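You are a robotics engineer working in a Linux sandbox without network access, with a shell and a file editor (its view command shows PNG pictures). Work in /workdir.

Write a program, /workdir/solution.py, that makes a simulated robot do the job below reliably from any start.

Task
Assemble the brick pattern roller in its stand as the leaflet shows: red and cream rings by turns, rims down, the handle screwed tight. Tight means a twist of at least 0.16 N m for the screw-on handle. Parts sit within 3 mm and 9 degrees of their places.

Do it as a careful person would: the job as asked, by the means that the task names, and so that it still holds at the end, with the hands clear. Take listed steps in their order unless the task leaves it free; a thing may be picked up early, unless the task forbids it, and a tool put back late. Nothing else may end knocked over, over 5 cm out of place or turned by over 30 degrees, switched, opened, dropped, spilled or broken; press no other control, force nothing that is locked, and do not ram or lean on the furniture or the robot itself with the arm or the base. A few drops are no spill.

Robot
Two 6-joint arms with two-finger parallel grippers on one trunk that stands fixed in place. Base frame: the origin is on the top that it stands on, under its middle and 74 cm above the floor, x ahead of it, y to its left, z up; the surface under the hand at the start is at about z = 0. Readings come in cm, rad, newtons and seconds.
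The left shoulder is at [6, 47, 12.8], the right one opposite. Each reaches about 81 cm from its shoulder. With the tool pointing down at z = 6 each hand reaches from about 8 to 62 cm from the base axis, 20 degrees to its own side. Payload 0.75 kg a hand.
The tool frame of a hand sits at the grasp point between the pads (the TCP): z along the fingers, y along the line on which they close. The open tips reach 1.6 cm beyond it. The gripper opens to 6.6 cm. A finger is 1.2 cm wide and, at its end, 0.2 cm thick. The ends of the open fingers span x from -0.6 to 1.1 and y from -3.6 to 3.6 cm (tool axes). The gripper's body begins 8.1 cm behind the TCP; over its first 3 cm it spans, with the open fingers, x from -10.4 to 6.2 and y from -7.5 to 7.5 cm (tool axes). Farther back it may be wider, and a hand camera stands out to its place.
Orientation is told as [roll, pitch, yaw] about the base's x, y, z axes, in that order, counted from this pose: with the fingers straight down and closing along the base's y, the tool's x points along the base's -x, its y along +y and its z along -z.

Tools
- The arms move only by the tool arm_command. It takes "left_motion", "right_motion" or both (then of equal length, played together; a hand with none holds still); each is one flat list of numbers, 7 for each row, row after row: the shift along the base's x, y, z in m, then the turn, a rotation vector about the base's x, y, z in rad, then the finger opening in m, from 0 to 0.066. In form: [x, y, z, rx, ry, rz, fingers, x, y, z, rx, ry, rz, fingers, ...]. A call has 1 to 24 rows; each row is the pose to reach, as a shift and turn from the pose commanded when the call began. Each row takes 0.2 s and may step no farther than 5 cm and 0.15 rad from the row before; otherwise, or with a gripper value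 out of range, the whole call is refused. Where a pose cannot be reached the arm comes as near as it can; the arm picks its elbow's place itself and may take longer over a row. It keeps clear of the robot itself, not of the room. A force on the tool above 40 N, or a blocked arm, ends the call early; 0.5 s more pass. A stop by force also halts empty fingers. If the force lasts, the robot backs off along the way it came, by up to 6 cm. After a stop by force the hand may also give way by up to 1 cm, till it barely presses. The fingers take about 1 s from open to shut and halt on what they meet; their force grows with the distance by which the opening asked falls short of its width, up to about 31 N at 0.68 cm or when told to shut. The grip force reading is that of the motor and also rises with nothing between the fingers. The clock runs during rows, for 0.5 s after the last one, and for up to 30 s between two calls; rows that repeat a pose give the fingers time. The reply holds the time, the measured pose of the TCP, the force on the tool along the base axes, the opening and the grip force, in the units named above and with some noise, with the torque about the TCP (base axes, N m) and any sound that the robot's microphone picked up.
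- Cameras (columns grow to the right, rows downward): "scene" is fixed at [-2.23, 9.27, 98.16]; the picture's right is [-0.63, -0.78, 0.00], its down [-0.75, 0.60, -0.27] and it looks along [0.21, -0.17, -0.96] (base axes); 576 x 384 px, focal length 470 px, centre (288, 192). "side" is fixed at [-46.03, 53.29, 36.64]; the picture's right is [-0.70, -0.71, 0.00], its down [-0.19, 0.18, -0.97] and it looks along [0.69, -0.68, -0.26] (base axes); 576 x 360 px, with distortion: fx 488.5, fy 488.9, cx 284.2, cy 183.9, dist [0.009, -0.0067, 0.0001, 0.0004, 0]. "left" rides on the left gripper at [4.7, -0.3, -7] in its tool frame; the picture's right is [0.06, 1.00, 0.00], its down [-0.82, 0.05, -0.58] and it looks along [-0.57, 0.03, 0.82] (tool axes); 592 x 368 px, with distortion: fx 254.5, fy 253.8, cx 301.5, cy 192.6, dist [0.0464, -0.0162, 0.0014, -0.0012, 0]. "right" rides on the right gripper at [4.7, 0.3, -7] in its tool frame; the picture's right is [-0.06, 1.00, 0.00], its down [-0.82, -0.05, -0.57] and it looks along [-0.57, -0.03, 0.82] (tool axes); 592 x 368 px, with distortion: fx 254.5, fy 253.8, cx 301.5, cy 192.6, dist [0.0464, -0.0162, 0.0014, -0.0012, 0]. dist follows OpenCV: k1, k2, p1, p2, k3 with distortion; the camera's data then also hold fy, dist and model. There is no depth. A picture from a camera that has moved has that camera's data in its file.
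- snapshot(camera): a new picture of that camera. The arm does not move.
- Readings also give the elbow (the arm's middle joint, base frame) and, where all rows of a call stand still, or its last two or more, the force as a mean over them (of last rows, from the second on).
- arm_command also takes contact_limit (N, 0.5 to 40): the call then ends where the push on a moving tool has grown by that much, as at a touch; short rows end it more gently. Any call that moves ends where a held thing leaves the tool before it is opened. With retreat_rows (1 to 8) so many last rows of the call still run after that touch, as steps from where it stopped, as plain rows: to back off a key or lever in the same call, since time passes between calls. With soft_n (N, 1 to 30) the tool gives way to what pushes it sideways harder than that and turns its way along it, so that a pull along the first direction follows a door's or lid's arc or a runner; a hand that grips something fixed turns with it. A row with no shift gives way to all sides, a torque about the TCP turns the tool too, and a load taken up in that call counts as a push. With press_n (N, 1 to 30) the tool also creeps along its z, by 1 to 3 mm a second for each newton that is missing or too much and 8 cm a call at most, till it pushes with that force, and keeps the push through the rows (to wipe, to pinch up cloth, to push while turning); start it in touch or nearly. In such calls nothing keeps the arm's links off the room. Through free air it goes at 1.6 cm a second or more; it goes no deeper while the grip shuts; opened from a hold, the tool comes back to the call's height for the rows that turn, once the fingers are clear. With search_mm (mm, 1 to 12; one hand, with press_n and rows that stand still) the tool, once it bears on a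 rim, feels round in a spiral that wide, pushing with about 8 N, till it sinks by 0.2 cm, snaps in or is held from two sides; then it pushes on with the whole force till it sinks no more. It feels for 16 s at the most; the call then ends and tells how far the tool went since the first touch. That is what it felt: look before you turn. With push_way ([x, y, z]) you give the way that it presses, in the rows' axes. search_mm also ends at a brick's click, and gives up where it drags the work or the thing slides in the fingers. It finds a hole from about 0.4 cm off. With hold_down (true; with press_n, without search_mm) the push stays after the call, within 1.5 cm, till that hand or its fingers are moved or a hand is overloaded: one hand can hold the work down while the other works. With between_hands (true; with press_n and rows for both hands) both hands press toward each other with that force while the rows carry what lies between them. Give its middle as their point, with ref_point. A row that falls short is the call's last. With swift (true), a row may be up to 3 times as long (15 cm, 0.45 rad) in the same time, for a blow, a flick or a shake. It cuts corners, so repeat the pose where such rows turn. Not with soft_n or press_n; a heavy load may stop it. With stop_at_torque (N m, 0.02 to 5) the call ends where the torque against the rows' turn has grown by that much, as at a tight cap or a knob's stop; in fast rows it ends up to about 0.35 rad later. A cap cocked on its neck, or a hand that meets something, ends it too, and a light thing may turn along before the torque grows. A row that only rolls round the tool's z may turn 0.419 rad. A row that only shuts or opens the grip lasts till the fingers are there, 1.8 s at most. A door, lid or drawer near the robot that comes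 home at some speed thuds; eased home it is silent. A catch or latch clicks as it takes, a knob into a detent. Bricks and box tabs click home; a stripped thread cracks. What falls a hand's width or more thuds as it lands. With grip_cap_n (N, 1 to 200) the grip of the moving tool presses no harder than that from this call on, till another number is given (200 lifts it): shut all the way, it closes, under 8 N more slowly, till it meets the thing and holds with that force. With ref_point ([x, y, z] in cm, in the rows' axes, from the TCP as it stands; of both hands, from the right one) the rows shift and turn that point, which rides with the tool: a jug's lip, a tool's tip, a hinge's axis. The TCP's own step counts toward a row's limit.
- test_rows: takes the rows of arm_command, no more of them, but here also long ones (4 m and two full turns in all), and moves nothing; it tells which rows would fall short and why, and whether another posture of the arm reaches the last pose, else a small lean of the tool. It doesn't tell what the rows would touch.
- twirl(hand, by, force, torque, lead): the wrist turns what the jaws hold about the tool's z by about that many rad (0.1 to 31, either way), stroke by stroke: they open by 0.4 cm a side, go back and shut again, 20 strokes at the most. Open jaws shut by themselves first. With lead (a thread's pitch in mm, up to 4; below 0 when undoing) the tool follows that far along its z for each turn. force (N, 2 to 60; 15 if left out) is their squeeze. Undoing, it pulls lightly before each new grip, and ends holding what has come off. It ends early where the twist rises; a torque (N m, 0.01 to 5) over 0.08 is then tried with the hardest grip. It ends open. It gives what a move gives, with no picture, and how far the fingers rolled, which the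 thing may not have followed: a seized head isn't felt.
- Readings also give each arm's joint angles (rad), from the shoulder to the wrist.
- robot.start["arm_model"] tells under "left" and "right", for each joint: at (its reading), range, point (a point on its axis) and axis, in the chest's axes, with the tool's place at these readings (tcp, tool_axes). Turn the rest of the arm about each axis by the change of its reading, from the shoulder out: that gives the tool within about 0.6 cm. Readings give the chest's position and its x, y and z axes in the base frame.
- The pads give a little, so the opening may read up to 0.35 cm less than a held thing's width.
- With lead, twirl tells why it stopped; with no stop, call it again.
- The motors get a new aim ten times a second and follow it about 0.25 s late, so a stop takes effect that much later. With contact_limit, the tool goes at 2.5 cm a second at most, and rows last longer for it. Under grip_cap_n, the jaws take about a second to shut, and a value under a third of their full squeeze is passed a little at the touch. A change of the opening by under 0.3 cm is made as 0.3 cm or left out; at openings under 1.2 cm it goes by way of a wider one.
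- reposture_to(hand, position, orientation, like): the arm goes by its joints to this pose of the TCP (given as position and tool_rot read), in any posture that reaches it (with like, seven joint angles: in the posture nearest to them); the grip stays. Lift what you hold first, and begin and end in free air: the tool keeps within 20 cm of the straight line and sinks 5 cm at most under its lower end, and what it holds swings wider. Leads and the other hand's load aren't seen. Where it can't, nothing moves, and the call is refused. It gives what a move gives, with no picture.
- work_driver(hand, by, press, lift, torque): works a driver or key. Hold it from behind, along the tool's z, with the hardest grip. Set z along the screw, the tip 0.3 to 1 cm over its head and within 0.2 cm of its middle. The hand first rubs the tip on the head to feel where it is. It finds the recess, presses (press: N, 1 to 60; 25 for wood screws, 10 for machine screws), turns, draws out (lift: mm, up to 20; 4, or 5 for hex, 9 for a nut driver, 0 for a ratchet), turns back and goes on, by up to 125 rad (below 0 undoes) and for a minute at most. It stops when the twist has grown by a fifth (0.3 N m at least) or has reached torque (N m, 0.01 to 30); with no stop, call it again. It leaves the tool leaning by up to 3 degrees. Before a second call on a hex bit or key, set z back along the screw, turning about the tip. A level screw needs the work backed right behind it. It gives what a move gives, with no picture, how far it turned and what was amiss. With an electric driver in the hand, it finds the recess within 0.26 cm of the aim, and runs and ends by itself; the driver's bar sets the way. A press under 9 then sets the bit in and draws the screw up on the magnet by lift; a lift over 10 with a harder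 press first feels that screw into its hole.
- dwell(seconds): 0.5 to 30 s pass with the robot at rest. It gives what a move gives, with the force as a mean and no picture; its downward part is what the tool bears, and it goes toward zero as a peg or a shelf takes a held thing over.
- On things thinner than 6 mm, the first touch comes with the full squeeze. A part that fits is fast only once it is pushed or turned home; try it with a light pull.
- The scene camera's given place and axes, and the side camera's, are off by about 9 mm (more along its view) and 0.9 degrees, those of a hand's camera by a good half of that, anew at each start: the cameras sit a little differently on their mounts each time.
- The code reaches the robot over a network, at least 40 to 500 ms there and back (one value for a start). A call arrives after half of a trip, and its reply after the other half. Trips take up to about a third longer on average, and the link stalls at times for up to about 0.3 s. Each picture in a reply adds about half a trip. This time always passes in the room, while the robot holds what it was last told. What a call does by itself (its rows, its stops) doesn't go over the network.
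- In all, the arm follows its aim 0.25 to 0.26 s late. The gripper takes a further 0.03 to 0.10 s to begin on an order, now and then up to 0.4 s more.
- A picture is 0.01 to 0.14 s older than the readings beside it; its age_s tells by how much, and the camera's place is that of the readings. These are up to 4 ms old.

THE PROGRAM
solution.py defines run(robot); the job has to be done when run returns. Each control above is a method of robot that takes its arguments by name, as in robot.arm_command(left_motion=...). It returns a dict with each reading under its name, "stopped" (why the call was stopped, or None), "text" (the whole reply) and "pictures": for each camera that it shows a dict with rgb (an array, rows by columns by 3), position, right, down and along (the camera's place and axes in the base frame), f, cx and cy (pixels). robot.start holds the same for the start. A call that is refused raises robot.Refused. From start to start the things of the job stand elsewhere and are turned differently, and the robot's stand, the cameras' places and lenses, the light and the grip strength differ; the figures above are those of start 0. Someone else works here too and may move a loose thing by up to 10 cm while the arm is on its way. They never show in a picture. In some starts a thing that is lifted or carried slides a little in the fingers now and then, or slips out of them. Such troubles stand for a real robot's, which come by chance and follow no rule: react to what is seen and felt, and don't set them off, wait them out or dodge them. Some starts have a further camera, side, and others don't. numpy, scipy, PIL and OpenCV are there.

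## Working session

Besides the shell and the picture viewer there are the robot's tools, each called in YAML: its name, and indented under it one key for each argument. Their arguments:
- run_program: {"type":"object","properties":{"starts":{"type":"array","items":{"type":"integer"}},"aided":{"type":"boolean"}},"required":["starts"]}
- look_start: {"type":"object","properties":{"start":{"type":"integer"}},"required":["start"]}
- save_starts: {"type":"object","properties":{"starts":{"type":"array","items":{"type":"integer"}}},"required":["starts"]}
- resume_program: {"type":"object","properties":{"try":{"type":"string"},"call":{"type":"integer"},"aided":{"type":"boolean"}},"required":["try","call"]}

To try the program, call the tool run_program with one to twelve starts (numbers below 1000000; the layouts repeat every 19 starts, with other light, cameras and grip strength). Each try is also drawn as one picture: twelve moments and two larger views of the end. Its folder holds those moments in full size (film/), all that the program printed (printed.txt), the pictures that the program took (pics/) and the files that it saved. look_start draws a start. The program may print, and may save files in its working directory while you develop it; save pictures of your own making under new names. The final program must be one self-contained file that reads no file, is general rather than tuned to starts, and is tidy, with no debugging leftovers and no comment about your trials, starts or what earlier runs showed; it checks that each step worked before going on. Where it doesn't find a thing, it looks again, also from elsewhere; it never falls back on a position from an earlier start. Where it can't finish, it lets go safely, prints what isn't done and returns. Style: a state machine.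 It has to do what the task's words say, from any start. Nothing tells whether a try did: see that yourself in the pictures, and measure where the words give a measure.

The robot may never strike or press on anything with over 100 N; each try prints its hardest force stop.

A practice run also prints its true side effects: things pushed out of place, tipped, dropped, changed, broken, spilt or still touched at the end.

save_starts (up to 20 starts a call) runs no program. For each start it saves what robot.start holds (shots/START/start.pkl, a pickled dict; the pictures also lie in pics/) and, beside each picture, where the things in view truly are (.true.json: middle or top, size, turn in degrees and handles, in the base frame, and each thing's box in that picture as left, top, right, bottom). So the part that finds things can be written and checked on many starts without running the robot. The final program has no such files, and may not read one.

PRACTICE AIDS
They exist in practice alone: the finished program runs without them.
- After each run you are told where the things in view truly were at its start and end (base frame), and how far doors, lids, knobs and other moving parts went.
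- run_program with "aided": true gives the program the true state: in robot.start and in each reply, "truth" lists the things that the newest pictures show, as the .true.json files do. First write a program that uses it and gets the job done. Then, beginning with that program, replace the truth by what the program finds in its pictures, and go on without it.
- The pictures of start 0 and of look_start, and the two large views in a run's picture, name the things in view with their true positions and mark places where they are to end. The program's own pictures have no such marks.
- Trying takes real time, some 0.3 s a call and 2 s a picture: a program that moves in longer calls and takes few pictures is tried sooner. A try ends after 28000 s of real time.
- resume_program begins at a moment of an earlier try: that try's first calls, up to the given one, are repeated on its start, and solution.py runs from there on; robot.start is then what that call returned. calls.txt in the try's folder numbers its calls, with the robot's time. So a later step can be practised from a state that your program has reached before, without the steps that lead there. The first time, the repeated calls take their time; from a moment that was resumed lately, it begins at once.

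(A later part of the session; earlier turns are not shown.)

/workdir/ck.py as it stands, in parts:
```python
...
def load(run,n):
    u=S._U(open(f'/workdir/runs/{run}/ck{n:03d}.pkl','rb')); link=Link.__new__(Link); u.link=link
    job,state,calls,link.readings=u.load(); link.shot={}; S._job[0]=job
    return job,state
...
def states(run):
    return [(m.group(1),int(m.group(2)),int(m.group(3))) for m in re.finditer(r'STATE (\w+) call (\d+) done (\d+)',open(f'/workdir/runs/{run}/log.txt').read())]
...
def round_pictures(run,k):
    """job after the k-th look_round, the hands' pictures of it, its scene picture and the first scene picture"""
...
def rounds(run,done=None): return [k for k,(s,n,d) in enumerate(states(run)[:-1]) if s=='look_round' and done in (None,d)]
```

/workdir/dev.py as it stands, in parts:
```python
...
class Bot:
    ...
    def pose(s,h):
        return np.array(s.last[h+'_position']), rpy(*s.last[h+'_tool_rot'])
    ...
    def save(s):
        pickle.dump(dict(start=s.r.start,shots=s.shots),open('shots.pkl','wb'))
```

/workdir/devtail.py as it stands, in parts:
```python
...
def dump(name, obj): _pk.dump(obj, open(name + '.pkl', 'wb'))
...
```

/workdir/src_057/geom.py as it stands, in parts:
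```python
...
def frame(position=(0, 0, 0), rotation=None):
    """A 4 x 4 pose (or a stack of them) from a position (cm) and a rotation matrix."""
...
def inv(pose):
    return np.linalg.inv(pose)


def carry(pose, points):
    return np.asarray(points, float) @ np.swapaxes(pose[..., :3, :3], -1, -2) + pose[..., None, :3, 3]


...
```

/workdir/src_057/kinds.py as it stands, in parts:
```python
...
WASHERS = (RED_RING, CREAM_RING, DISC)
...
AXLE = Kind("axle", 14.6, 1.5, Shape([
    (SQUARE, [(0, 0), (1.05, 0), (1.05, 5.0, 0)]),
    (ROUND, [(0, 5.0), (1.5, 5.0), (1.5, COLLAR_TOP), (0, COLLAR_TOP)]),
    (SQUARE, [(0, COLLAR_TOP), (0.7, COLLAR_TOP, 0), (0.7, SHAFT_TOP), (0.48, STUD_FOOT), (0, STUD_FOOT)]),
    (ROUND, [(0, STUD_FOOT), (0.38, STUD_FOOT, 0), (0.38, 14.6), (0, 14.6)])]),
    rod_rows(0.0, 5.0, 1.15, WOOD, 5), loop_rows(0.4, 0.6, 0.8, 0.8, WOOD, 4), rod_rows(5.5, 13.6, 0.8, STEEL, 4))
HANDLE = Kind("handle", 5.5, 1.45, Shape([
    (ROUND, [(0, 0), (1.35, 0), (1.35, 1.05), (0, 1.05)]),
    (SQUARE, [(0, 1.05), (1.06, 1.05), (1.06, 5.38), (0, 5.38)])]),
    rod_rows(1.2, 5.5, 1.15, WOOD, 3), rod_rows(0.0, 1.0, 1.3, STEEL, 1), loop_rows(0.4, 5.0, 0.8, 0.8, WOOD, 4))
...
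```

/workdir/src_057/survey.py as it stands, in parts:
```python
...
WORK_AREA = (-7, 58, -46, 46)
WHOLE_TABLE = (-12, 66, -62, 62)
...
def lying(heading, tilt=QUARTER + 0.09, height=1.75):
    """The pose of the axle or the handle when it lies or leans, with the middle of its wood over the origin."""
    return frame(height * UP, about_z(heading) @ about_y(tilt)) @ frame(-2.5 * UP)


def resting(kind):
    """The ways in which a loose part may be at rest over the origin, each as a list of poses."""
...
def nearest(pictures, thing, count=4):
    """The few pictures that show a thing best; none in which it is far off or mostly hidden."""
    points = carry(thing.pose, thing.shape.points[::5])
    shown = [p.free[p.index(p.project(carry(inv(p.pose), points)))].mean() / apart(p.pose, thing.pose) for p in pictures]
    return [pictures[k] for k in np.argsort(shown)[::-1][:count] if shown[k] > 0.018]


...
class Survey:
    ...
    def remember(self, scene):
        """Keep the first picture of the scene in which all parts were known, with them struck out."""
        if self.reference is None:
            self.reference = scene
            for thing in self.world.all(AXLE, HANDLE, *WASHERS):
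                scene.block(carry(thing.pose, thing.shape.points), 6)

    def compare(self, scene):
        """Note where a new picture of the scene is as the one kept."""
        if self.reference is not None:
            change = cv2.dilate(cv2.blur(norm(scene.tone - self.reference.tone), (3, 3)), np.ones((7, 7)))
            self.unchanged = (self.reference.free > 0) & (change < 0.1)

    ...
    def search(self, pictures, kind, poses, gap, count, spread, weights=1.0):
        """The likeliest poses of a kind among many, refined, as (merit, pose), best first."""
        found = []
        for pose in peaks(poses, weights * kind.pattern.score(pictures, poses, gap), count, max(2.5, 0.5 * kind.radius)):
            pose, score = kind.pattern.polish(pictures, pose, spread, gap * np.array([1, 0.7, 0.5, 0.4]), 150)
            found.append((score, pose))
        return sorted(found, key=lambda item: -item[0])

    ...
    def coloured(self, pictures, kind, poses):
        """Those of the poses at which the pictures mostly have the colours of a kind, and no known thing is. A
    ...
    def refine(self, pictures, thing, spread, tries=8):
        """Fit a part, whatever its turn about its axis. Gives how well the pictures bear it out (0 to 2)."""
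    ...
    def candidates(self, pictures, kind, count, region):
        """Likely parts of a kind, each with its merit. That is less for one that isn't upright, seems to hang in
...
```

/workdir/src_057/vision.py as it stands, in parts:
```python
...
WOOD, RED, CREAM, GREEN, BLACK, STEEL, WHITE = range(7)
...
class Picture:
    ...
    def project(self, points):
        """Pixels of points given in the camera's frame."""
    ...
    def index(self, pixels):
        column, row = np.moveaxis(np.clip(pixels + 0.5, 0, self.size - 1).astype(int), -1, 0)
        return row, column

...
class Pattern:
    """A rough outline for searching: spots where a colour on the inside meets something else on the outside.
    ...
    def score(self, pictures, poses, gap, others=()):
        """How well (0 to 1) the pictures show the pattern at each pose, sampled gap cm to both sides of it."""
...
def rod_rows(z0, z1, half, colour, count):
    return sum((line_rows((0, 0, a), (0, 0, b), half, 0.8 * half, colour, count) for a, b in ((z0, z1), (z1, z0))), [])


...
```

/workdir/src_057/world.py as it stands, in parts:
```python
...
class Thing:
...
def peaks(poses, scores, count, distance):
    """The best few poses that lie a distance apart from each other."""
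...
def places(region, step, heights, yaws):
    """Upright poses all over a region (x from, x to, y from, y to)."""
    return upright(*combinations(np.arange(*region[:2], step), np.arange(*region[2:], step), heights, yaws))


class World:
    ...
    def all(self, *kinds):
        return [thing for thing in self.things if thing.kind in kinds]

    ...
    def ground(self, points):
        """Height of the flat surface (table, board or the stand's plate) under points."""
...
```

```bash
cd /workdir && export OMP_NUM_THREADS=1 && cat > t42.py <<'E'
from ck import *
run='057_start6025'
k=rounds(run,0)[0]
job,pics,scene,first=round_pictures(run,k); sv=job.survey; w=job.world
pickle.dump(None,open('/tmp/x.pkl','wb'))
target=Thing(HANDLE,frame((23,-30.5,0)))
best=nearest(pics,target,6)
tiles=[]
for p in best+[scene]:
    u=p.project(carry(inv(p.pose),[(23.3,-30.5,2)]))[0]
    im=np.pad(np.asarray(p.data['rgb']),((100,100),(100,100),(0,0)))
    x,y=int(u[0])+100,int(u[1])+100
    tiles.append(cv2.resize(im[y-80:y+80,x-80:x+80],None,fx=2.5,fy=2.5,interpolation=cv2.INTER_CUBIC))
while len(tiles)%4: tiles.append(np.zeros_like(tiles[0]))
Image.fromarray(np.vstack([np.hstack(tiles[i:i+4]) for i in range(0,len(tiles),4)])).save('/workdir/v/a.png')
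w.things=[t for t in w.things if t.kind not in (AXLE,HANDLE)+WASHERS]
for region in (WORK_AREA,WHOLE_TABLE):
    c=sorted(sv.candidates(pics,AXLE,10,region),key=lambda x:-x[0])[:6]
    for m,t in c: print(round(m,2),np.round(t.raw,2),np.round(t.pose[:3,3],1),np.round(t.pose[:3,2],2))
E
time python t42.py
```

```text
0.37 [0.37 0.37 4.  ] [ 18.8 -19.8   0.5] [ 0.01 -0.09  1.  ]
0.36 [0.36 0.14 4.  ] [ 35.2 -32.2   0.9] [-0.02  0.08  1.  ]
0.3 [0.45 0.79 4.  ] [ 35.1 -32.6   1.7] [-0.02  0.06  1.  ]
0.27 [0.47 0.   4.  ] [28.5  3.2  1.5] [0.38 0.31 0.87]
0.24 [0.38 0.06 4.  ] [ 35.2 -36.1   1.1] [0.24 0.03 0.97]
0.23 [0.43 0.22 4.  ] [ 20.4 -33.7   1.7] [0.47 0.09 0.88]
0.37 [0.37 0.22 4.  ] [ 35.  -32.3   1. ] [0.01 0.01 1.  ]
0.33 [0.56 0.48 4.  ] [ 55.5 -48.6   1.1] [0.86 0.39 0.32]
0.25 [0.45 0.08 4.  ] [28.3  3.3  1.5] [0.53 0.29 0.8 ]
0.25 [0.46 0.96 4.  ] [ 21.4 -33.5   1.9] [0.03 0.09 1.  ]
0.23 [0.43 0.04 4.  ] [41.3 11.2  1.2] [-0.31 -0.18  0.93]
0.2 [0.46 0.54 4.  ] [39.6 11.8  3.1] [ 0.4  -0.92 -0.05]
real	1m41.482s
user	1m39.183s
sys	0m0.352s
```

View /workdir/v/a.png

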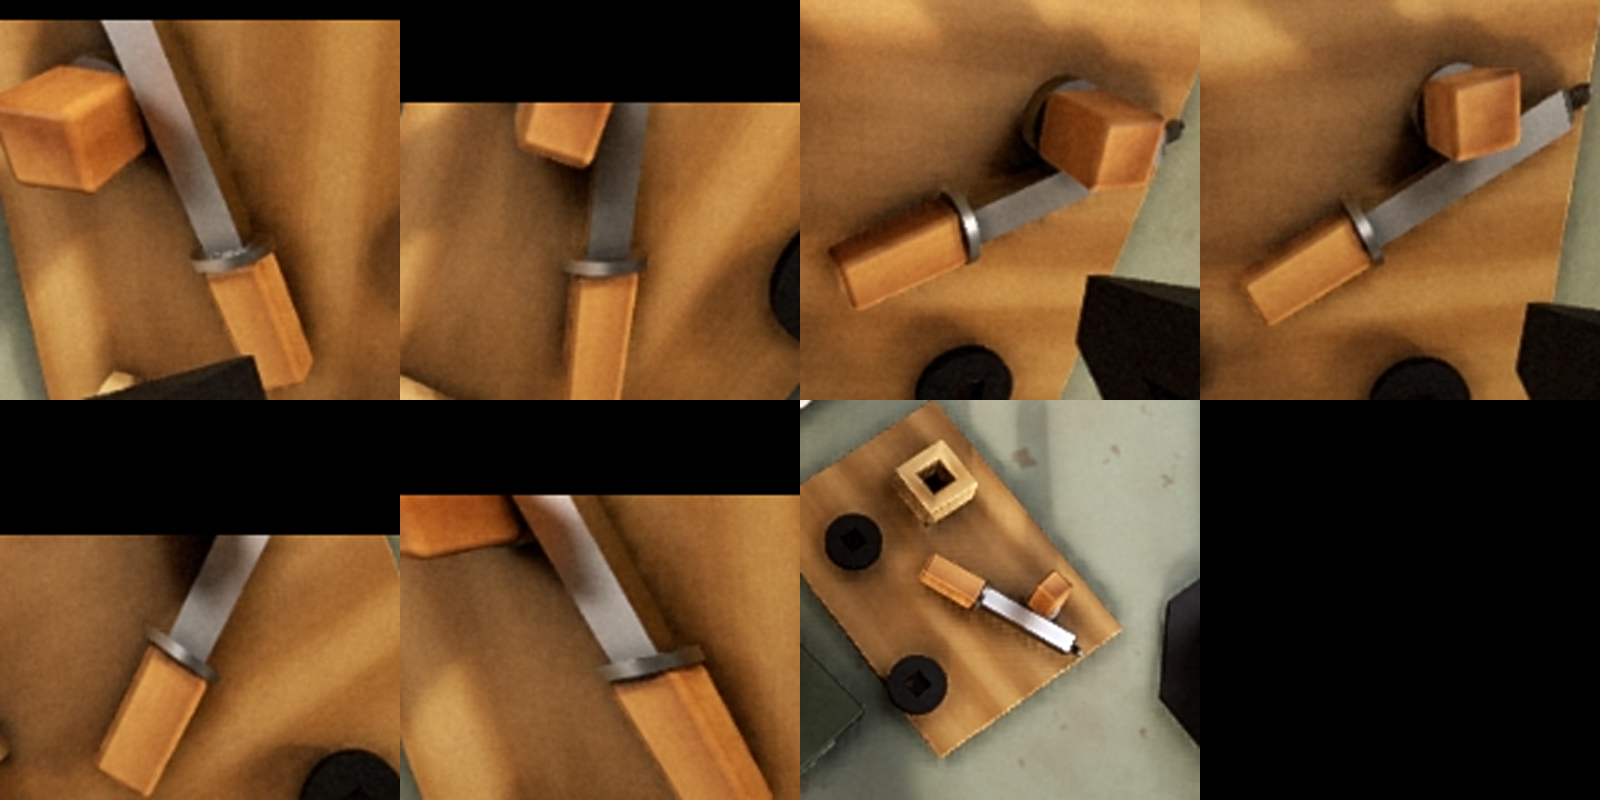

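```bash
cd /workdir && cat src/vision.py
```

```text
from shapes import *

WOOD, RED, CREAM, GREEN, BLACK, STEEL, WHITE = range(7)
CHANCE = np.random.default_rng(0)


def ramp(value, low, high):
    return np.clip((value - low) / (high - low), 0, 1)


class Picture:
    """A camera picture with its pose in the base frame.

    In a search, things count in full up to near cm from the camera, and less beyond.
    """

    def __init__(self, data, near=28.0):
        self.data, self.near, rgb = data, near, data["rgb"].astype(np.float32)
        self.rgb = data["rgb"]  # DEV
        self.size = np.array(rgb.shape[1::-1])
        self.focal, self.centre = np.array([data["f"], data.get("fy", data["f"])]), np.array([data["cx"], data["cy"]])
        self.distortion = data.get("dist", np.zeros(5))
        self.pose = frame(data["position"], axes_from(data["along"], data["right"]))
        self.tone = cv2.GaussianBlur((rgb / 255) ** 0.7, (0, 0), 0.7)
        self.grain = max(0.003, np.median(np.linalg.norm(self.tone[:, 2:] - self.tone[:, :-2], axis=2)) * 0.6)
        self.free = np.pad(np.ones(np.array(rgb.shape[:2]) - 8, np.uint8), 4)
        red, green, blue = np.moveaxis(np.log(cv2.GaussianBlur(rgb, (0, 0), 0.9) + 6), 2, 0)
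        redness, warmth = red - green, red - blue
        self.redness = redness.astype(np.float16)
        light = np.maximum(red, green) - np.percentile(green, 85)
        self.colours = (255 * np.stack([
            ramp(warmth, 0.4, 0.55) * ramp(redness, 0.9, 0.7) * ramp(redness, 0.0, 0.1),
            ramp(redness, 0.6, 0.9),
            ramp(light, -0.8, -0.4) * ramp(warmth, 0.65, 0.5) * ramp(warmth, 0.0, 0.1),
            ramp(green - blue, 0.08, 0.17) * ramp(redness, 0.12, 0.03) * ramp(light, -0.25, -0.55),
            ramp(light, -0.7, -1.1) * ramp(np.abs(warmth), 0.55, 0.35) * ramp(2 * green - red - blue, 0.4, 0.25),
            ramp(np.abs(warmth), 1.0, 0.4) * ramp(light, -2.0, -1.6),
            ramp(light, -0.8, -0.4) * ramp(np.abs(warmth), 0.4, 0.25) * ramp(redness, -0.1, -0.03)], -1)).astype(np.uint8)

    def suits(self, index, colour):
        """How well (0 to 1) some pixels suit a colour."""
        return self.colours[index + (colour,)] / 255

    def project(self, points):
        """Pixels of points given in the camera's frame."""
        depth = np.maximum(points[..., 2], 1e-3)
        x, y = np.clip(points[..., 0] / depth, -1.7, 1.7), np.clip(points[..., 1] / depth, -1.7, 1.7)
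        k1, k2, p1, p2, k3 = self.distortion
        r = x * x + y * y
        gain = 1 + r * (k1 + r * (k2 + r * k3)) + 2 * (p1 * y + p2 * x)
        return np.stack([x * gain + p2 * r, y * gain + p1 * r], -1) * self.focal + self.centre

    def index(self, pixels):
        column, row = np.moveaxis(np.clip(pixels + 0.5, 0, self.size - 1).astype(int), -1, 0)
        return row, column

    def block(self, points, margin):
        """Leave out the pixels behind the hull of some points of the base frame."""
        hull = cv2.convexHull(self.project(carry(inv(self.pose), points)).round().astype(np.int32))
        cv2.fillConvexPoly(self.free, hull, 0)
        cv2.polylines(self.free, [hull], True, 0, 2 * margin + 1)

    def nearest_edges(self, pixels, normals, reach):
        """How far along each normal the likeliest edge lies (px), and how clear it is (0 to 1)."""
        offsets = np.arange(-reach - 1, reach + 1.01, 0.5)
        line = pixels[:, None] + offsets[None, :, None] * normals[:, None]
        beside = (normals[:, ::-1] * (-1, 1))[:, None]
        profile = sum(cv2.remap(self.tone, (line + k * beside).astype(np.float32), None, cv2.INTER_LINEAR,
                                borderMode=cv2.BORDER_REPLICATE) for k in (-1, 0, 1)) / 3
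        slope = np.linalg.norm(profile[:, 2:] - profile[:, :-2], axis=2)
        inner, offsets = slope[:, 1:-1], offsets[2:-2]
        peaks = (inner >= slope[:, :-2]) & (inner > slope[:, 2:])
        merit = peaks * inner / (inner + 4 * self.grain) * np.exp(-0.5 * (offsets / (0.6 * reach)) ** 2)
        best, rows = merit.argmax(1), np.arange(len(pixels))
        before, top, after = (slope[rows, best + k] for k in range(3))
        shift = 0.25 * (before - after) / np.minimum(before - 2 * top + after, -1e-9)
        clear = (merit[rows, best] > 0) * top ** 2 / (top ** 2 + (3 * self.grain) ** 2)
        return offsets[best] + np.clip(shift, -0.25, 0.25), clear


class Pattern:
    """A rough outline for searching: spots where a colour on the inside meets something else on the outside.

    A row holds a point, the outline's direction there, how far the outline bulges out from the point, how
    deep the colour goes in, and the colour.
    """

    def __init__(self, *rows):
        self.rows = np.vstack(rows)

    def placed(self, pose):
        return np.hstack([carry(pose, self.rows[:, :3]), self.rows[:, 3:6] @ pose[:3, :3].T, self.rows[:, 6:]])

    def score(self, pictures, poses, gap, others=()):
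        """How well (0 to 1) the pictures show the pattern at each pose, sampled gap cm to both sides of it."""
        bulge, depth, colour = self.rows[:, 6:7], self.rows[:, 7:8], self.rows[:, 8].astype(int)
        total, count = np.full(len(poses), 0.05), np.full(len(poses), 0.2)
        for picture in pictures:
            for start in range(0, len(poses), 2000):
                part = slice(start, start + 2000)
                local = inv(picture.pose) @ poses[part]
                turn = np.swapaxes(local[:, :3, :3], 1, 2)
                points = self.rows[:, :3] @ turn + local[:, None, :3, 3]
                outward = np.cross(points, self.rows[:, 3:6] @ turn)
                outward /= np.linalg.norm(outward, axis=2, keepdims=True)
                inside = picture.index(picture.project(points + outward * (bulge - np.minimum(gap, depth))))
                outside = picture.index(picture.project(points + outward * (bulge + gap)))
                seen = picture.free[inside] & picture.free[outside]
                for other, place in others:
                    to_other = inv(place) @ picture.pose
                    seen &= ~other.hides(carry(to_other, points.reshape(-1, 3)), to_other[:3, 3]).reshape(seen.shape)
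                contrast = np.where(colour == WOOD, np.maximum(picture.redness[inside] - picture.redness[outside], 0) ** 2,
                                    ((picture.tone[inside] - picture.tone[outside]) ** 2).sum(2))
                weight = (picture.near / np.maximum(picture.near, norm(local[:, :3, 3]))) ** 2
                match = np.sqrt(picture.suits(inside, colour) * contrast / (contrast + 0.012))
                total[part] += weight * (seen * match).mean(1)
                count[part] += weight * seen.mean(1)
        return (total / count) ** 2

    def polish(self, pictures, pose, spread, gaps, tries=300):
        """The best pose near a guess, by drawing ever closer round the best of many tries; with its score."""
        middle, scatter = np.zeros(6), np.diag(np.square(spread))
        for gap in gaps:
            steps = CHANCE.multivariate_normal(middle, scatter, tries)
            scores = self.score(pictures, nudge(pose, steps), gap)
            best = steps[np.argsort(-scores)[:max(12, tries // 25)]]
            middle, scatter = best.mean(0), np.cov(best.T) + 0.1 * scatter
        pose = nudge(pose, middle)
        return pose, self.score(pictures, pose[None], gaps[-1])[0]


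def loop_rows(radius, z, bulge, depth, colour, count, way=1):
    angle = np.linspace(0, 2 * np.pi, count, endpoint=False)
    return [(radius * c, radius * s, z, -way * s, way * c, 0, bulge, depth, colour)
            for c, s in zip(np.cos(angle), np.sin(angle))]


def line_rows(a, b, bulge, depth, colour, count):
    a, b = np.array(a, float), np.array(b, float)
    return [(*(a + (b - a) * (k + 0.5) / count), *unit(b - a), bulge, depth, colour) for k in range(count)]


def rod_rows(z0, z1, half, colour, count):
    return sum((line_rows((0, 0, a), (0, 0, b), half, 0.8 * half, colour, count) for a, b in ((z0, z1), (z1, z0))), [])


def plate_rows(half_x, half_y, z, bulge, depth, colour, count):
    corners = [(half_x, -half_y, z), (half_x, half_y, z), (-half_x, half_y, z), (-half_x, -half_y, z)]
    return sum((line_rows(corners[k - 1], corners[k], bulge, depth, colour, count) for k in range(4)), [])


def edge_terms(picture, shape, pose, reach, others):
    """For a shape's visible edges: how a step of its pose moves them (px), how far off they are, how clear
    they are and how much they count."""
    local = inv(picture.pose) @ pose
    points, tangents, weights = shape.outline(inv(local)[:3, 3])
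    near = carry(local, points)
    pixels = picture.project(near)
    seen = (picture.free[picture.index(pixels)] > 0) & (near[:, 2] > 2)
    for other, place in others:
        seen &= ~other.hides(carry(inv(place) @ pose, points), (inv(place) @ picture.pose)[:3, 3], 0.08)
    if not seen.any():
        return np.zeros((0, 9))
    points, tangents, weights, near, pixels = (a[seen] for a in (points, tangents, weights, near, pixels))
    slopes = np.stack([picture.project(near + 1e-3 * axis) - pixels for axis in local[:3, :3].T], -1) / 1e-3
    along = (slopes @ tangents[..., None])[..., 0]
    length = np.linalg.norm(along, axis=1) + 1e-9
    normals = along[:, ::-1] * (1, -1) / length[:, None]
    offsets, clear = picture.nearest_edges(pixels, normals, reach)
    pull = (normals[:, None] @ slopes)[:, 0]
    picture.drawn = pixels  # DEV
    return np.column_stack([pull, np.cross(points, pull), offsets, clear,
                            weights * np.minimum(1, length * shape.spacing / 3)])


def fit(pictures, shape, guess, spread, others=(), reaches=(6, 4, 3, 2, 2), start=None):
    """Pull a shape's edges onto those in the pictures, from a guess that is good to about spread (cm, rad).

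    Gives the pose, the share of its edges that the pictures bear out, and its information matrix.
    """
    pose, prior = guess if start is None else start, np.diag(1 / np.square(spread))
    for reach in reaches:
        terms = np.vstack([edge_terms(picture, shape, pose, reach, others) for picture in pictures])
        pull, offsets, clear, weights = terms[:, :6], terms[:, 6], terms[:, 7], terms[:, 8]
        step, back = np.zeros(6), step_between(pose, guess)
        for _ in range(4):
            trust = weights * clear / (1 + (3 * (offsets - pull @ step) / reach) ** 2)
            information = pull.T @ (pull * trust[:, None]) + prior
            step = np.linalg.solve(information, pull.T @ (trust * offsets) + prior @ back)
        pose = nudge(pose, step)
    borne = weights * clear * np.exp(-0.5 * ((offsets - pull @ step) / 0.8) ** 2)
    return pose, borne.sum() / (weights.sum() + 3), information


def best_fit(pictures, shape, guess, spread, others=(), tries=16):
    """Like fit, but from many starts round the guess and then round the best pose so far."""
    best = fit(pictures, shape, guess, spread, others)
    for k in range(tries):
        start = nudge(guess if k < tries / 2 else best[0], CHANCE.normal(size=6) * spread * (1 if k < tries / 2 else 0.5))
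        found = fit(pictures, shape, guess, spread, others, (8, 5, 3, 2), start)
        best = max(best, found, key=lambda item: item[1] - 0.004 * np.sum((step_between(guess, item[0]) / spread) ** 2))
    return fit(pictures, shape, guess, spread, others, (3, 2, 2), best[0])


def seek(pictures, shape, guess, spread, others=()):
    """Like best_fit, and if that finds little, once more and farther out."""
    near = best_fit(pictures, shape, guess, spread, others, 10)
    if near[1] > 0.55:
        return near
    far = best_fit(pictures, shape, guess, 3 * spread, others, 30)
    return far if far[1] > near[1] + 0.1 else near
```

```bash
cd /workdir && export OMP_NUM_THREADS=1 && cat > t43.py <<'E'
from ck import *
run='057_start6025'
k=rounds(run,0)[0]
job,pics,scene,first=round_pictures(run,k); sv=job.survey; w=job.world
w.things=[t for t in w.things if t.kind not in (AXLE,HANDLE)+WASHERS]
P=pics[:18]
spots=places((18,36,-36,-22),0.8,[0],[0]); spots[:,2,3]=w.ground(spots[:,:3,3])
way=np.vstack([spots@p for p in resting(AXLE)[1]])
s=AXLE.pattern.score(P,way,0.7)
for i in np.argsort(-s)[:5]: print(round(s[i],3),np.round(way[i][:3,3],1),np.round(way[i][:3,2],2),len(sv.coloured(P,AXLE,way[i][None])))
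t=Thing(AXLE,way[s.argmax()]); print(sv.refine(nearest(P,t),t,(0.5,0.5,1,0.12,0.12),14),t.pose)
print('at fit',[round(AXLE.pattern.score(P,t.pose[None],g)[0],3) for g in (0.7,0.35)], len(sv.coloured(P,AXLE,t.pose[None])))
for name,rows in (('wood',AXLE.pattern.rows[:10]),('end',AXLE.pattern.rows[10:14]),('steel',AXLE.pattern.rows[14:])):
    print(name,Pattern(rows).score(P,t.pose[None],0.7))
spots=places(WORK_AREA,0.8,[0],[0]); spots[:,2,3]=w.ground(spots[:,:3,3])
way=np.vstack([sv.coloured(P,AXLE,spots@p) for p in resting(AXLE)[1]])
for sc,pose in sv.search(P,AXLE,way,0.7,12,(0.4,0.4,0.4,0.08,0.08,0)): print(round(sc,3),round(AXLE.pattern.score(P,pose[None],0.7)[0],3),np.round(pose[:3,3],1),np.round(pose[:3,2],2))
E
time python t43.py; grep -n "def peaks" -A14 src/*.py
```

```text
0.386 [ 22.2 -32.6   2.8] [-0.7  -0.7  -0.09] 1
0.368 [ 22.2 -32.1   2.8] [-0.38 -0.92 -0.09] 1
0.355 [ 21.8 -32.3   2.8] [-0.55 -0.83 -0.09] 1
0.336 [ 22.5 -33.    2.8] [-0.83 -0.55 -0.09] 1
0.335 [ 22.6 -32.3   2.8] [-0.55 -0.83 -0.09] 1
0.5265582957402488 [[ -0.232   0.842  -0.487  23.078]
 [  0.216  -0.444  -0.87  -32.858]
 [ -0.948  -0.307  -0.079   2.307]
 [  0.      0.      0.      1.   ]]
at fit [0.192, 0.1] 1
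wood [0.226]
end [0.194]
steel [0.071]
0.202 0.285 [ 57.3 -41.4   2.2] [-0.11 -0.98 -0.17]
0.199 0.322 [ 20.  -38.7   2.9] [-0.38 -0.91 -0.17]
0.196 0.412 [40.1 11.8  2.7] [ 0.41 -0.91 -0.07]
0.187 0.352 [32.9  5.9  2.1] [-0.7  -0.69 -0.17]
0.185 0.266 [ 37.7 -36.2   3. ] [-1.   -0.04 -0.01]
0.183 0.367 [25.6  5.7  1.9] [ 0.73 -0.67 -0.15]
0.165 0.357 [40.3 15.   2. ] [ 0.28 -0.95 -0.11]
0.165 0.274 [ 20.3 -32.3   3. ] [ 0.73 -0.64 -0.23]
0.16 0.368 [38.8  5.9  1.7] [ 0.68 -0.72 -0.1 ]
0.158 0.401 [ 22.2 -32.4   3.1] [-0.52 -0.85 -0.07]
0.145 0.377 [40.3 18.1  2.7] [ 0.26 -0.95 -0.15]
0.138 0.346 [ 34.1 -35.1   2.7] [ 0.78 -0.57 -0.26]
src/world.py:21:def peaks(poses, scores, count, distance):
src/world.py-22-    """The best few poses that lie a distance apart from each other."""
src/world.py-23-    scores, found = scores.copy(), []
src/world.py-24-    while len(found) < count and len(scores) and scores.max() > 0.1:
src/world.py-25-        found.append(poses[scores.argmax()])
src/world.py-26-        scores[apart(poses, found[-1]) < distance] = 0
src/world.py-27-    return found
src/world.py-28-
src/world.py-29-
src/world.py-30-def places(region, step, heights, yaws):
src/world.py-31-    """Upright poses all over a region (x from, x to, y from, y to)."""
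src/world.py-32-    return upright(*combinations(np.arange(*region[:2], step), np.arange(*region[2:], step), heights, yaws))
src/world.py-33-
src/world.py-34-
src/world.py-35-class World:
real	0m9.726s
user	0m9.363s
sys	0m0.214s
```

```bash
cd /workdir && export OMP_NUM_THREADS=1 && cat > t44.py <<'E'
from ck import *
run='057_start6025'
k=rounds(run,0)[0]
job,pics,scene,first=round_pictures(run,k); sv=job.survey; w=job.world
w.things=[t for t in w.things if t.kind not in (AXLE,HANDLE)+WASHERS]
P=pics[:18]
t=Thing(AXLE,frame((28,-28.7,0.8))@lying(np.arctan2(-.36,-.93))); print(sv.refine(nearest(P,t),t,(0.5,0.5,1,0.12,0.12),30),t.pose)
print('at fit',[round(AXLE.pattern.score(P,t.pose[None],g)[0],3) for g in (0.7,0.35)], len(sv.coloured(P,AXLE,t.pose[None])))
for name,rows in (('wood',AXLE.pattern.rows[:10]),('end',AXLE.pattern.rows[10:14]),('steel',AXLE.pattern.rows[14:])):
    print(name,Pattern(rows).score(P,t.pose[None],0.7),Pattern(rows).score([scene],t.pose[None],0.7))
for p in nearest(P,t):
    at=p.index(p.project(carry(inv(p.pose)@t.pose,[(0,0,2.5),(0,0,8),(0,0,11)])))
    print(p.redness[at],p.colours[at][:,[WOOD,STEEL]].tolist(),p.rgb[at].tolist())
spots=places(WORK_AREA,0.8,[0],[0]); spots[:,2,3]=w.ground(spots[:,:3,3])
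way=np.vstack([sv.coloured(P,AXLE,spots@p) for p in resting(AXLE)[1]])
pat=Pattern(rod_rows(5.5,13.6,0.8,STEEL,5))
s=pat.score(P,way,0.7)
for pose in peaks(way,s,8,2.5): print(round(pat.score(P,pose[None],0.7)[0],3),np.round(pose[:3,3],1),np.round(pose[:3,2],2))
E
time python t44.py
```

```text
0.877425473366156 [[  0.094   0.427  -0.899  29.956]
 [  0.006  -0.903  -0.429 -27.072]
 [ -0.996   0.035  -0.088   2.431]
 [  0.      0.      0.      1.   ]]
at fit [0.196, 0.129] 1
wood [0.103] [0.016]
end [0.288] [0.205]
steel [0.331] [0.751]
[0.385 0.104 0.693] [[255, 0], [0, 255], [255, 0]] [[209, 139, 65], [118, 107, 93], [114, 53, 14]]
[0.381 0.124 0.29 ] [[255, 0], [0, 255], [255, 170]] [[197, 133, 63], [94, 81, 71], [153, 114, 84]]
[0.477 0.136 0.174] [[255, 0], [0, 255], [0, 255]] [[186, 113, 54], [118, 103, 88], [171, 142, 124]]
[0.458 0.197 0.153] [[255, 0], [0, 255], [0, 255]] [[191, 119, 50], [118, 93, 74], [169, 144, 126]]
0.778 [40.4  7.3  2.8] [ 0.55 -0.83 -0.09]
0.759 [37.8  1.7  2. ] [-0.98 -0.19 -0.09]
0.676 [ 39.1 -20.4   2. ] [-0.19  0.98 -0.09]
0.662 [32.   4.3  2. ] [ 0.38 -0.92 -0.09]
0.661 [41.   1.7  2. ] [-0.98 -0.19 -0.09]
0.657 [38.4  5.4  2.8] [ 0.7  -0.7  -0.09]
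0.655 [34.6  1.7  2. ] [-0.98 -0.19 -0.09]
0.643 [17.8  1.7  2. ] [ 0.98 -0.19 -0.09]
real	0m6.154s
user	0m5.684s
sys	0m0.230s
```

```bash
cd /workdir && cat t41.py; cat stunt_axle_handle_off.py; cat devtail.py | head -90
```

```text
from ck import *
import sys,time
for run in sys.argv[1:]:
    job,pics,scene,first=round_pictures(run,0); sv=job.survey; w=job.world; sv.reference=sv.unchanged=None
    old=w.all(AXLE,HANDLE,*WASHERS); w.things=[t for t in w.things if t not in old]; t0=time.time()
    missing=sv.parts(pics[:18],STEPS,WORK_AREA,3,0.8)
    new=w.all(AXLE,HANDLE,*WASHERS); M={id(t):m for m,t in sv.found}
    far=[(t.kind.name,t.pose[:3,3].round(1)) for t in new if not any(o.kind is t.kind and apart(o.pose,t.pose)<1 for o in old)]
    fake=max([m for m,t in sv.found if t.kind is HANDLE and t not in new and sv.vacant(t)],default=0)
    print(run,'%.0fs'%(time.time()-t0),[m.name for m in missing],far,'handle %.2f fake %.2f'%(max([M[id(t)] for t in w.all(HANDLE)],default=0),fake),'least %.2f'%min(M[id(t)] for t in new))
# practice only: drop parts in mid-carry
START=int(_os.getcwd().split('start')[-1]); _did=set(); _rng=np.random.default_rng(START+1)
_drops={0,9}
def stunts(job,state):
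    if state=='carry' and job.done in _drops and job.done not in _did:
        _did.add(job.done); arm=job.arm
        costs,postures=job.planner.route(arm,job.routes()); goal=postures[0,costs.argmin()]
        way=job.world.way(arm,arm.posture,goal,0.0); P=[arm.posture]+list(way.postures)
        P=np.vstack([np.linspace(a,b,10) for a,b in zip(P,P[1:])]); d=np.r_[0,np.cumsum(np.abs(np.diff(P,axis=0)).max(1))]
        k=np.searchsorted(d,_rng.uniform(0.02,0.95)*d[-1]); job.park(job.world.mate(arm)); arm.follow(P[1:k+1])
        log('STUNT drop',job.part.kind.name,(arm.tool@arm.hold)[:3,3])
        arm.grip(OPEN); arm.grip(0)

# ---------------------------------------------------------------- development tail
import pickle as _pk, time as _time, traceback as _tb, os as _os, io as _io
np.set_printoptions(precision=3, suppress=True, linewidth=220, legacy='1.25')
_log = open('log.txt', 'w'); _job = [None]; _t0 = _time.time(); _n = [0]; _calls = [0]
def log(*a):
    j = _job[0]
    print('%.0f' % (j.link.readings['t'] if j else 0), *[str(x).replace('array', '').replace('\n', '') for x in a], file=_log, flush=True)
def dump(name, obj): _pk.dump(obj, open(name + '.pkl', 'wb'))
def compare(job, things=None):
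    for t in things or job.world.things:
        key = {'red ring': 'red pattern', 'cream ring': 'cream pattern', 'axle': 'roller axle'}.get(t.kind.name, t.kind.name)
        c = carry(t.pose, [(0, 0, t.kind.height / 2)])[0]
        m = [x for x in job.link.shot.get('truth') or [] if key in x['name']] + ([] if things else [x for x in job.link.robot.start.get('truth') or [] if key in x['name']])
        if m:
            x = min(m, key=lambda x: norm(x['centre'] - c))
            log('  truth', t.kind.name, np.round(x['centre'], 2), 'err', np.round(c - x['centre'], 2), 'yaw %.1f err %.1f' % (x['yaw'], np.degrees(wrap(yaw_of(t.pose) - np.radians(x['yaw']), QUARTER))), 'tilt %.1f/%s' % (np.degrees(tilt_of(t.pose)), x['tilt']))
_last = [None]
def null_merit(job):
    kind, (seat, clear), w, out = STEPS[job.done], job.seat(), job.roller, []
    for h in np.arange(0, clear + 0.3, 0.2):
        p, s, _ = fit([_last[0]], kind.shape, seat @ upright(0, 0, h, 0), (0.04, 0.04, 0.15, 0.025, 0.025, 0.1), [(w.shape, w.pose)], (4, 3, 2, 2))
        out.append(1.5 * s + 0.5 * kind.pattern.score([_last[0]], p[None], 0.35, [(w.shape, w.pose)])[0])
    log('null', kind.name, '%.2f %.2f' % (out[0], max(out)), 0.2 * int(np.argmax(out)))
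def truths(job, *keys):
    T = (job.link.shot if keys else job.link.readings).get('truth') or []
    if T: log('  T', [(x['centre'], x['yaw'], x['tilt']) for x in T if any(k in x['name'] for k in keys or ('handle', 'roller stand', 'roller axle'))])
def show(tag, picture, *items):
    im = cv2.resize(((picture.rgb / 255) ** 0.75 * 255).astype(np.uint8), None, fx=2, fy=2, interpolation=cv2.INTER_CUBIC)
    for shape, pose, *others in items:
        picture.drawn = np.zeros((0, 2)); edge_terms(picture, shape, pose, 2, others[0] if others else ())
        for u, v in picture.drawn: cv2.circle(im, (int(2 * u + 1), int(2 * v + 1)), 1, (0, 255, 255), -1)
    if tag == 'sight': dump('s%03d' % (_n[0] + 1), dict(rgb=picture.rgb, pose=picture.pose, free=np.packbits(picture.free), f=picture.focal[0], fy=picture.focal[1], cx=picture.centre[0], cy=picture.centre[1], dist=picture.distortion, PIC=1, items=[(i[0].pieces, i[1]) for i in items]))
    _n[0] += 1; cv2.imwrite('o%03d_%s.jpg' % (_n[0], tag.replace(' ', '_')), im[..., ::-1]); log('  pic', _n[0], tag)
_G = globals()
class _P(_pk.Pickler):
    def persistent_id(self, o):
        if isinstance(o, Link): return 'LINK'
        if isinstance(o, Kind) or (isinstance(o, type) and _G.get(o.__name__) is o and o.__module__ == Job.__module__):
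            return next(k for k, v in _G.items() if v is o)
class _U(_pk.Unpickler):
    def persistent_load(self, k): return self.link if k == 'LINK' else _G[k]
def stunt(job, state):
    if _os.path.exists('/workdir/stunt.py'):
        if 'stunts' not in _G: exec(open('/workdir/stunt.py').read(), _G)
        return stunts(job, state) or state
    return state
def checkpoint(job, state):
    log('STATE', state, 'call', _calls[0], 'done', job.done)
    with open('ck%03d.pkl' % _calls[0], 'wb') as f: _P(f).dump((job, state, _calls[0], {k: v for k, v in job.link.readings.items() if k != 'pictures'}))
class _Counted:
    def __init__(s, robot): s._r = robot
    def __getattr__(s, k):
        v = getattr(s._r, k)
        if k in ('start', 'Refused'): return v
        def f(**a):
            _calls[0] += 1
            return v(**a)
        return f
_init = Job.__init__
def _init2(self, robot):
    _job[0] = None; _init(self, robot); _job[0] = self
Job.__init__ = _init2
_run = run
def run(robot):
    robot = _Counted(robot)
    try:
        if robot.start.get('t', 9) > 1:
            path, *rest = open('/workdir/resume.txt').read().split()
            u = _U(open('/workdir/runs/' + path, 'rb')); u.link = Link(robot)
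            job, state, _calls[0], u.link.readings = u.load(); _job[0] = job
            if _os.path.exists('/workdir/patch.py'): exec(open('/workdir/patch.py').read(), _G, dict(job=job, robot=robot))
            if rest != ['none']: job.run(rest[0] if rest else state)
        else: _run(robot)
    except Exception: print('CRASH', _tb.format_exc()[-500:]); log(_tb.format_exc().replace('\n', ' | '))
    finally: log('real time %.0f cpu %.0f mem %d' % (_time.time() - _t0, _time.process_time(), __import__('resource').getrusage(0).ru_maxrss // 1024))
_call = Link.call
def _call2(self, control, **k):
    r = _call(self, control, **k)
    extra = [l for l in self.readings['text'].split('\n') if l.strip() and not l.startswith(('t:', 'head pan', 'left_', 'right_', 'chest', 'left joints allow', 'right joints allow', 'hardest press', 'stops '))]
    if extra: log('  TEXT', control, ' / '.join(extra)[:600])
    return r
Link.call = _call2
_raw = []; _send = Arm.send
def _send2(self, aims, **k):
    q0, a0 = self.reading, self.aim; r = _send(self, aims, **k)
    _raw.append((self.side, a0, q0, np.array(aims), self.reading, self.load is not None, r, self.link.readings[self.side + '_wrist_force'], self.link.readings[self.side + '_moment'])); dump('raw', _raw)
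    return r
Arm.send = _send2
```

```bash
cd /workdir && export OMP_NUM_THREADS=1 && cat > t45.py <<'E'
from ck import *
import glob
tiles=[]
for d in sorted(glob.glob('/workdir/runs/05[567]_start*')):
    run=os.path.basename(d)
    R=rounds(run,0)
    if not R: continue
    try:
        j0,_=load(run,states(run)[1][1])
        job,pics,scene,first=round_pictures(run,R[0])
    except Exception as e: print(run,'ERR',repr(e)[:80]); continue
    sv=job.survey; w=job.world
    sv.reference=sv.unchanged=None; sv.world=j0.world; sv.remember(first); sv.world=w; sv.compare(scene)
    im=scene.rgb.copy().astype(float); im[sv.unchanged]*=0.35; im[sv.reference.free==0]=im[sv.reference.free==0]*0.7+(0,0,70)
    im=im.clip(0,255).astype(np.uint8); cv2.putText(im,run,(5,20),0,0.6,(255,255,0),2); tiles.append(cv2.resize(im,None,fx=0.66,fy=0.66,interpolation=cv2.INTER_AREA))
    print(run,len(R),[(t.pose[:3,3].round(1),t.pose[:3,2].round(2)) for t in w.all(AXLE)])
while len(tiles)%5: tiles.append(np.zeros_like(tiles[0]))
Image.fromarray(np.vstack([np.hstack(tiles[i:i+5]) for i in range(0,len(tiles),5)])).save('/workdir/v/a.png')
E
time python t45.py
```

```text
055_start6000 1 [(array([21.7, -9.2,  1.9]), array([ 0.88,  0.47, -0.08]))]
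055_start6001 12 [(array([ 42.5, -14.5,   2.6]), array([ 0.96, -0.27, -0.1 ]))]
055_start6002 1 [(array([25.3, -7.7,  2. ]), array([ 0.55,  0.83, -0.09]))]
055_start6003 2 [(array([15.5, -7.4,  1.5]), array([-0.74,  0.6 ,  0.31]))]
055_start6004 1 [(array([ 24.4, -14.1,   2.3]), array([-0.01,  1.  , -0.05]))]
055_start6005 1 [(array([24.8, -5.4,  1.7]), array([ 0.43,  0.9 , -0.03]))]
055_start6006 1 [(array([ 30.4, -19.3,   2.5]), array([-0.23, -0.97, -0.09]))]
055_start6008 15 []
055_start6009 1 [(array([25.4, -9.1,  2.7]), array([ 0.58, -0.81, -0.03]))]
056_start6010 1 [(array([ 16.4, -12.5,   4.6]), array([-0.76,  0.6 , -0.25]))]
056_start6011 3 [(array([ 36.9, -24.6,   0.8]), array([-0.  , -0.01,  1.  ]))]
056_start6012 1 [(array([18.2, -7.8,  3. ]), array([-0.91,  0.37, -0.17]))]
056_start6013 1 [(array([ 30.7, -13.5,   2.8]), array([-0.67, -0.74, -0.1 ]))]
056_start6014 15 []
056_start6015 1 [(array([ 20. , -14.7,   2.6]), array([-0.99, -0.12, -0.05]))]
056_start6016 3 [(array([ 37.3, -20.6,   2. ]), array([ 0.32,  0.94, -0.1 ]))]
056_start6017 1 [(array([ 30.5, -11.6,   2. ]), array([ 0.31,  0.95, -0.1 ]))]
056_start6019 1 [(array([ 39.3, -23.2,   2. ]), array([-0.49,  0.87, -0.08]))]
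056_start6020 1 [(array([ 26.6, -18.1,   2.7]), array([ 0.77,  0.64, -0.08]))]
056_start6021 1 [(array([ 37.8, -18.3,   1.6]), array([-0.29,  0.96, -0.03]))]
057_start6014 1 [(array([22. , -1.3,  2.3]), array([ 0.94,  0.31, -0.12]))]
057_start6015 1 [(array([ 32.6, -29.2,   2. ]), array([ 0.39,  0.92, -0.09]))]
057_start6018 1 [(array([ 20.6, -15.8,   2.3]), array([ 0.81,  0.57, -0.11]))]
057_start6019 1 [(array([ 23.4, -12.6,   2.6]), array([ 0.41,  0.9 , -0.12]))]
057_start6022 2 [(array([ 20.3, -17.3,   2.5]), array([ 0.78,  0.62, -0.09]))]
057_start6023 1 [(array([ 25.4, -18.9,   1.1]), array([ 0.01, -0.  ,  1.  ]))]
057_start6024 2 []
057_start6025 15 []
057_start6026 1 [(array([18.7,  2.1,  1.4]), array([-0.  ,  0.05,  1.  ]))]
057_start6027 3 [(array([ 43.2, -14.9,   2. ]), array([-0.  ,  1.  , -0.06]))]
057_start6028 1 [(array([ 34.9, -14.3,   2. ]), array([ 0.21,  0.97, -0.09]))]
057_start6029 1 [(array([ 24.8, -15.6,   2.2]), array([ 0.13,  0.99, -0.11]))]
real	0m34.347s
user	0m25.352s
sys	0m1.345s
```

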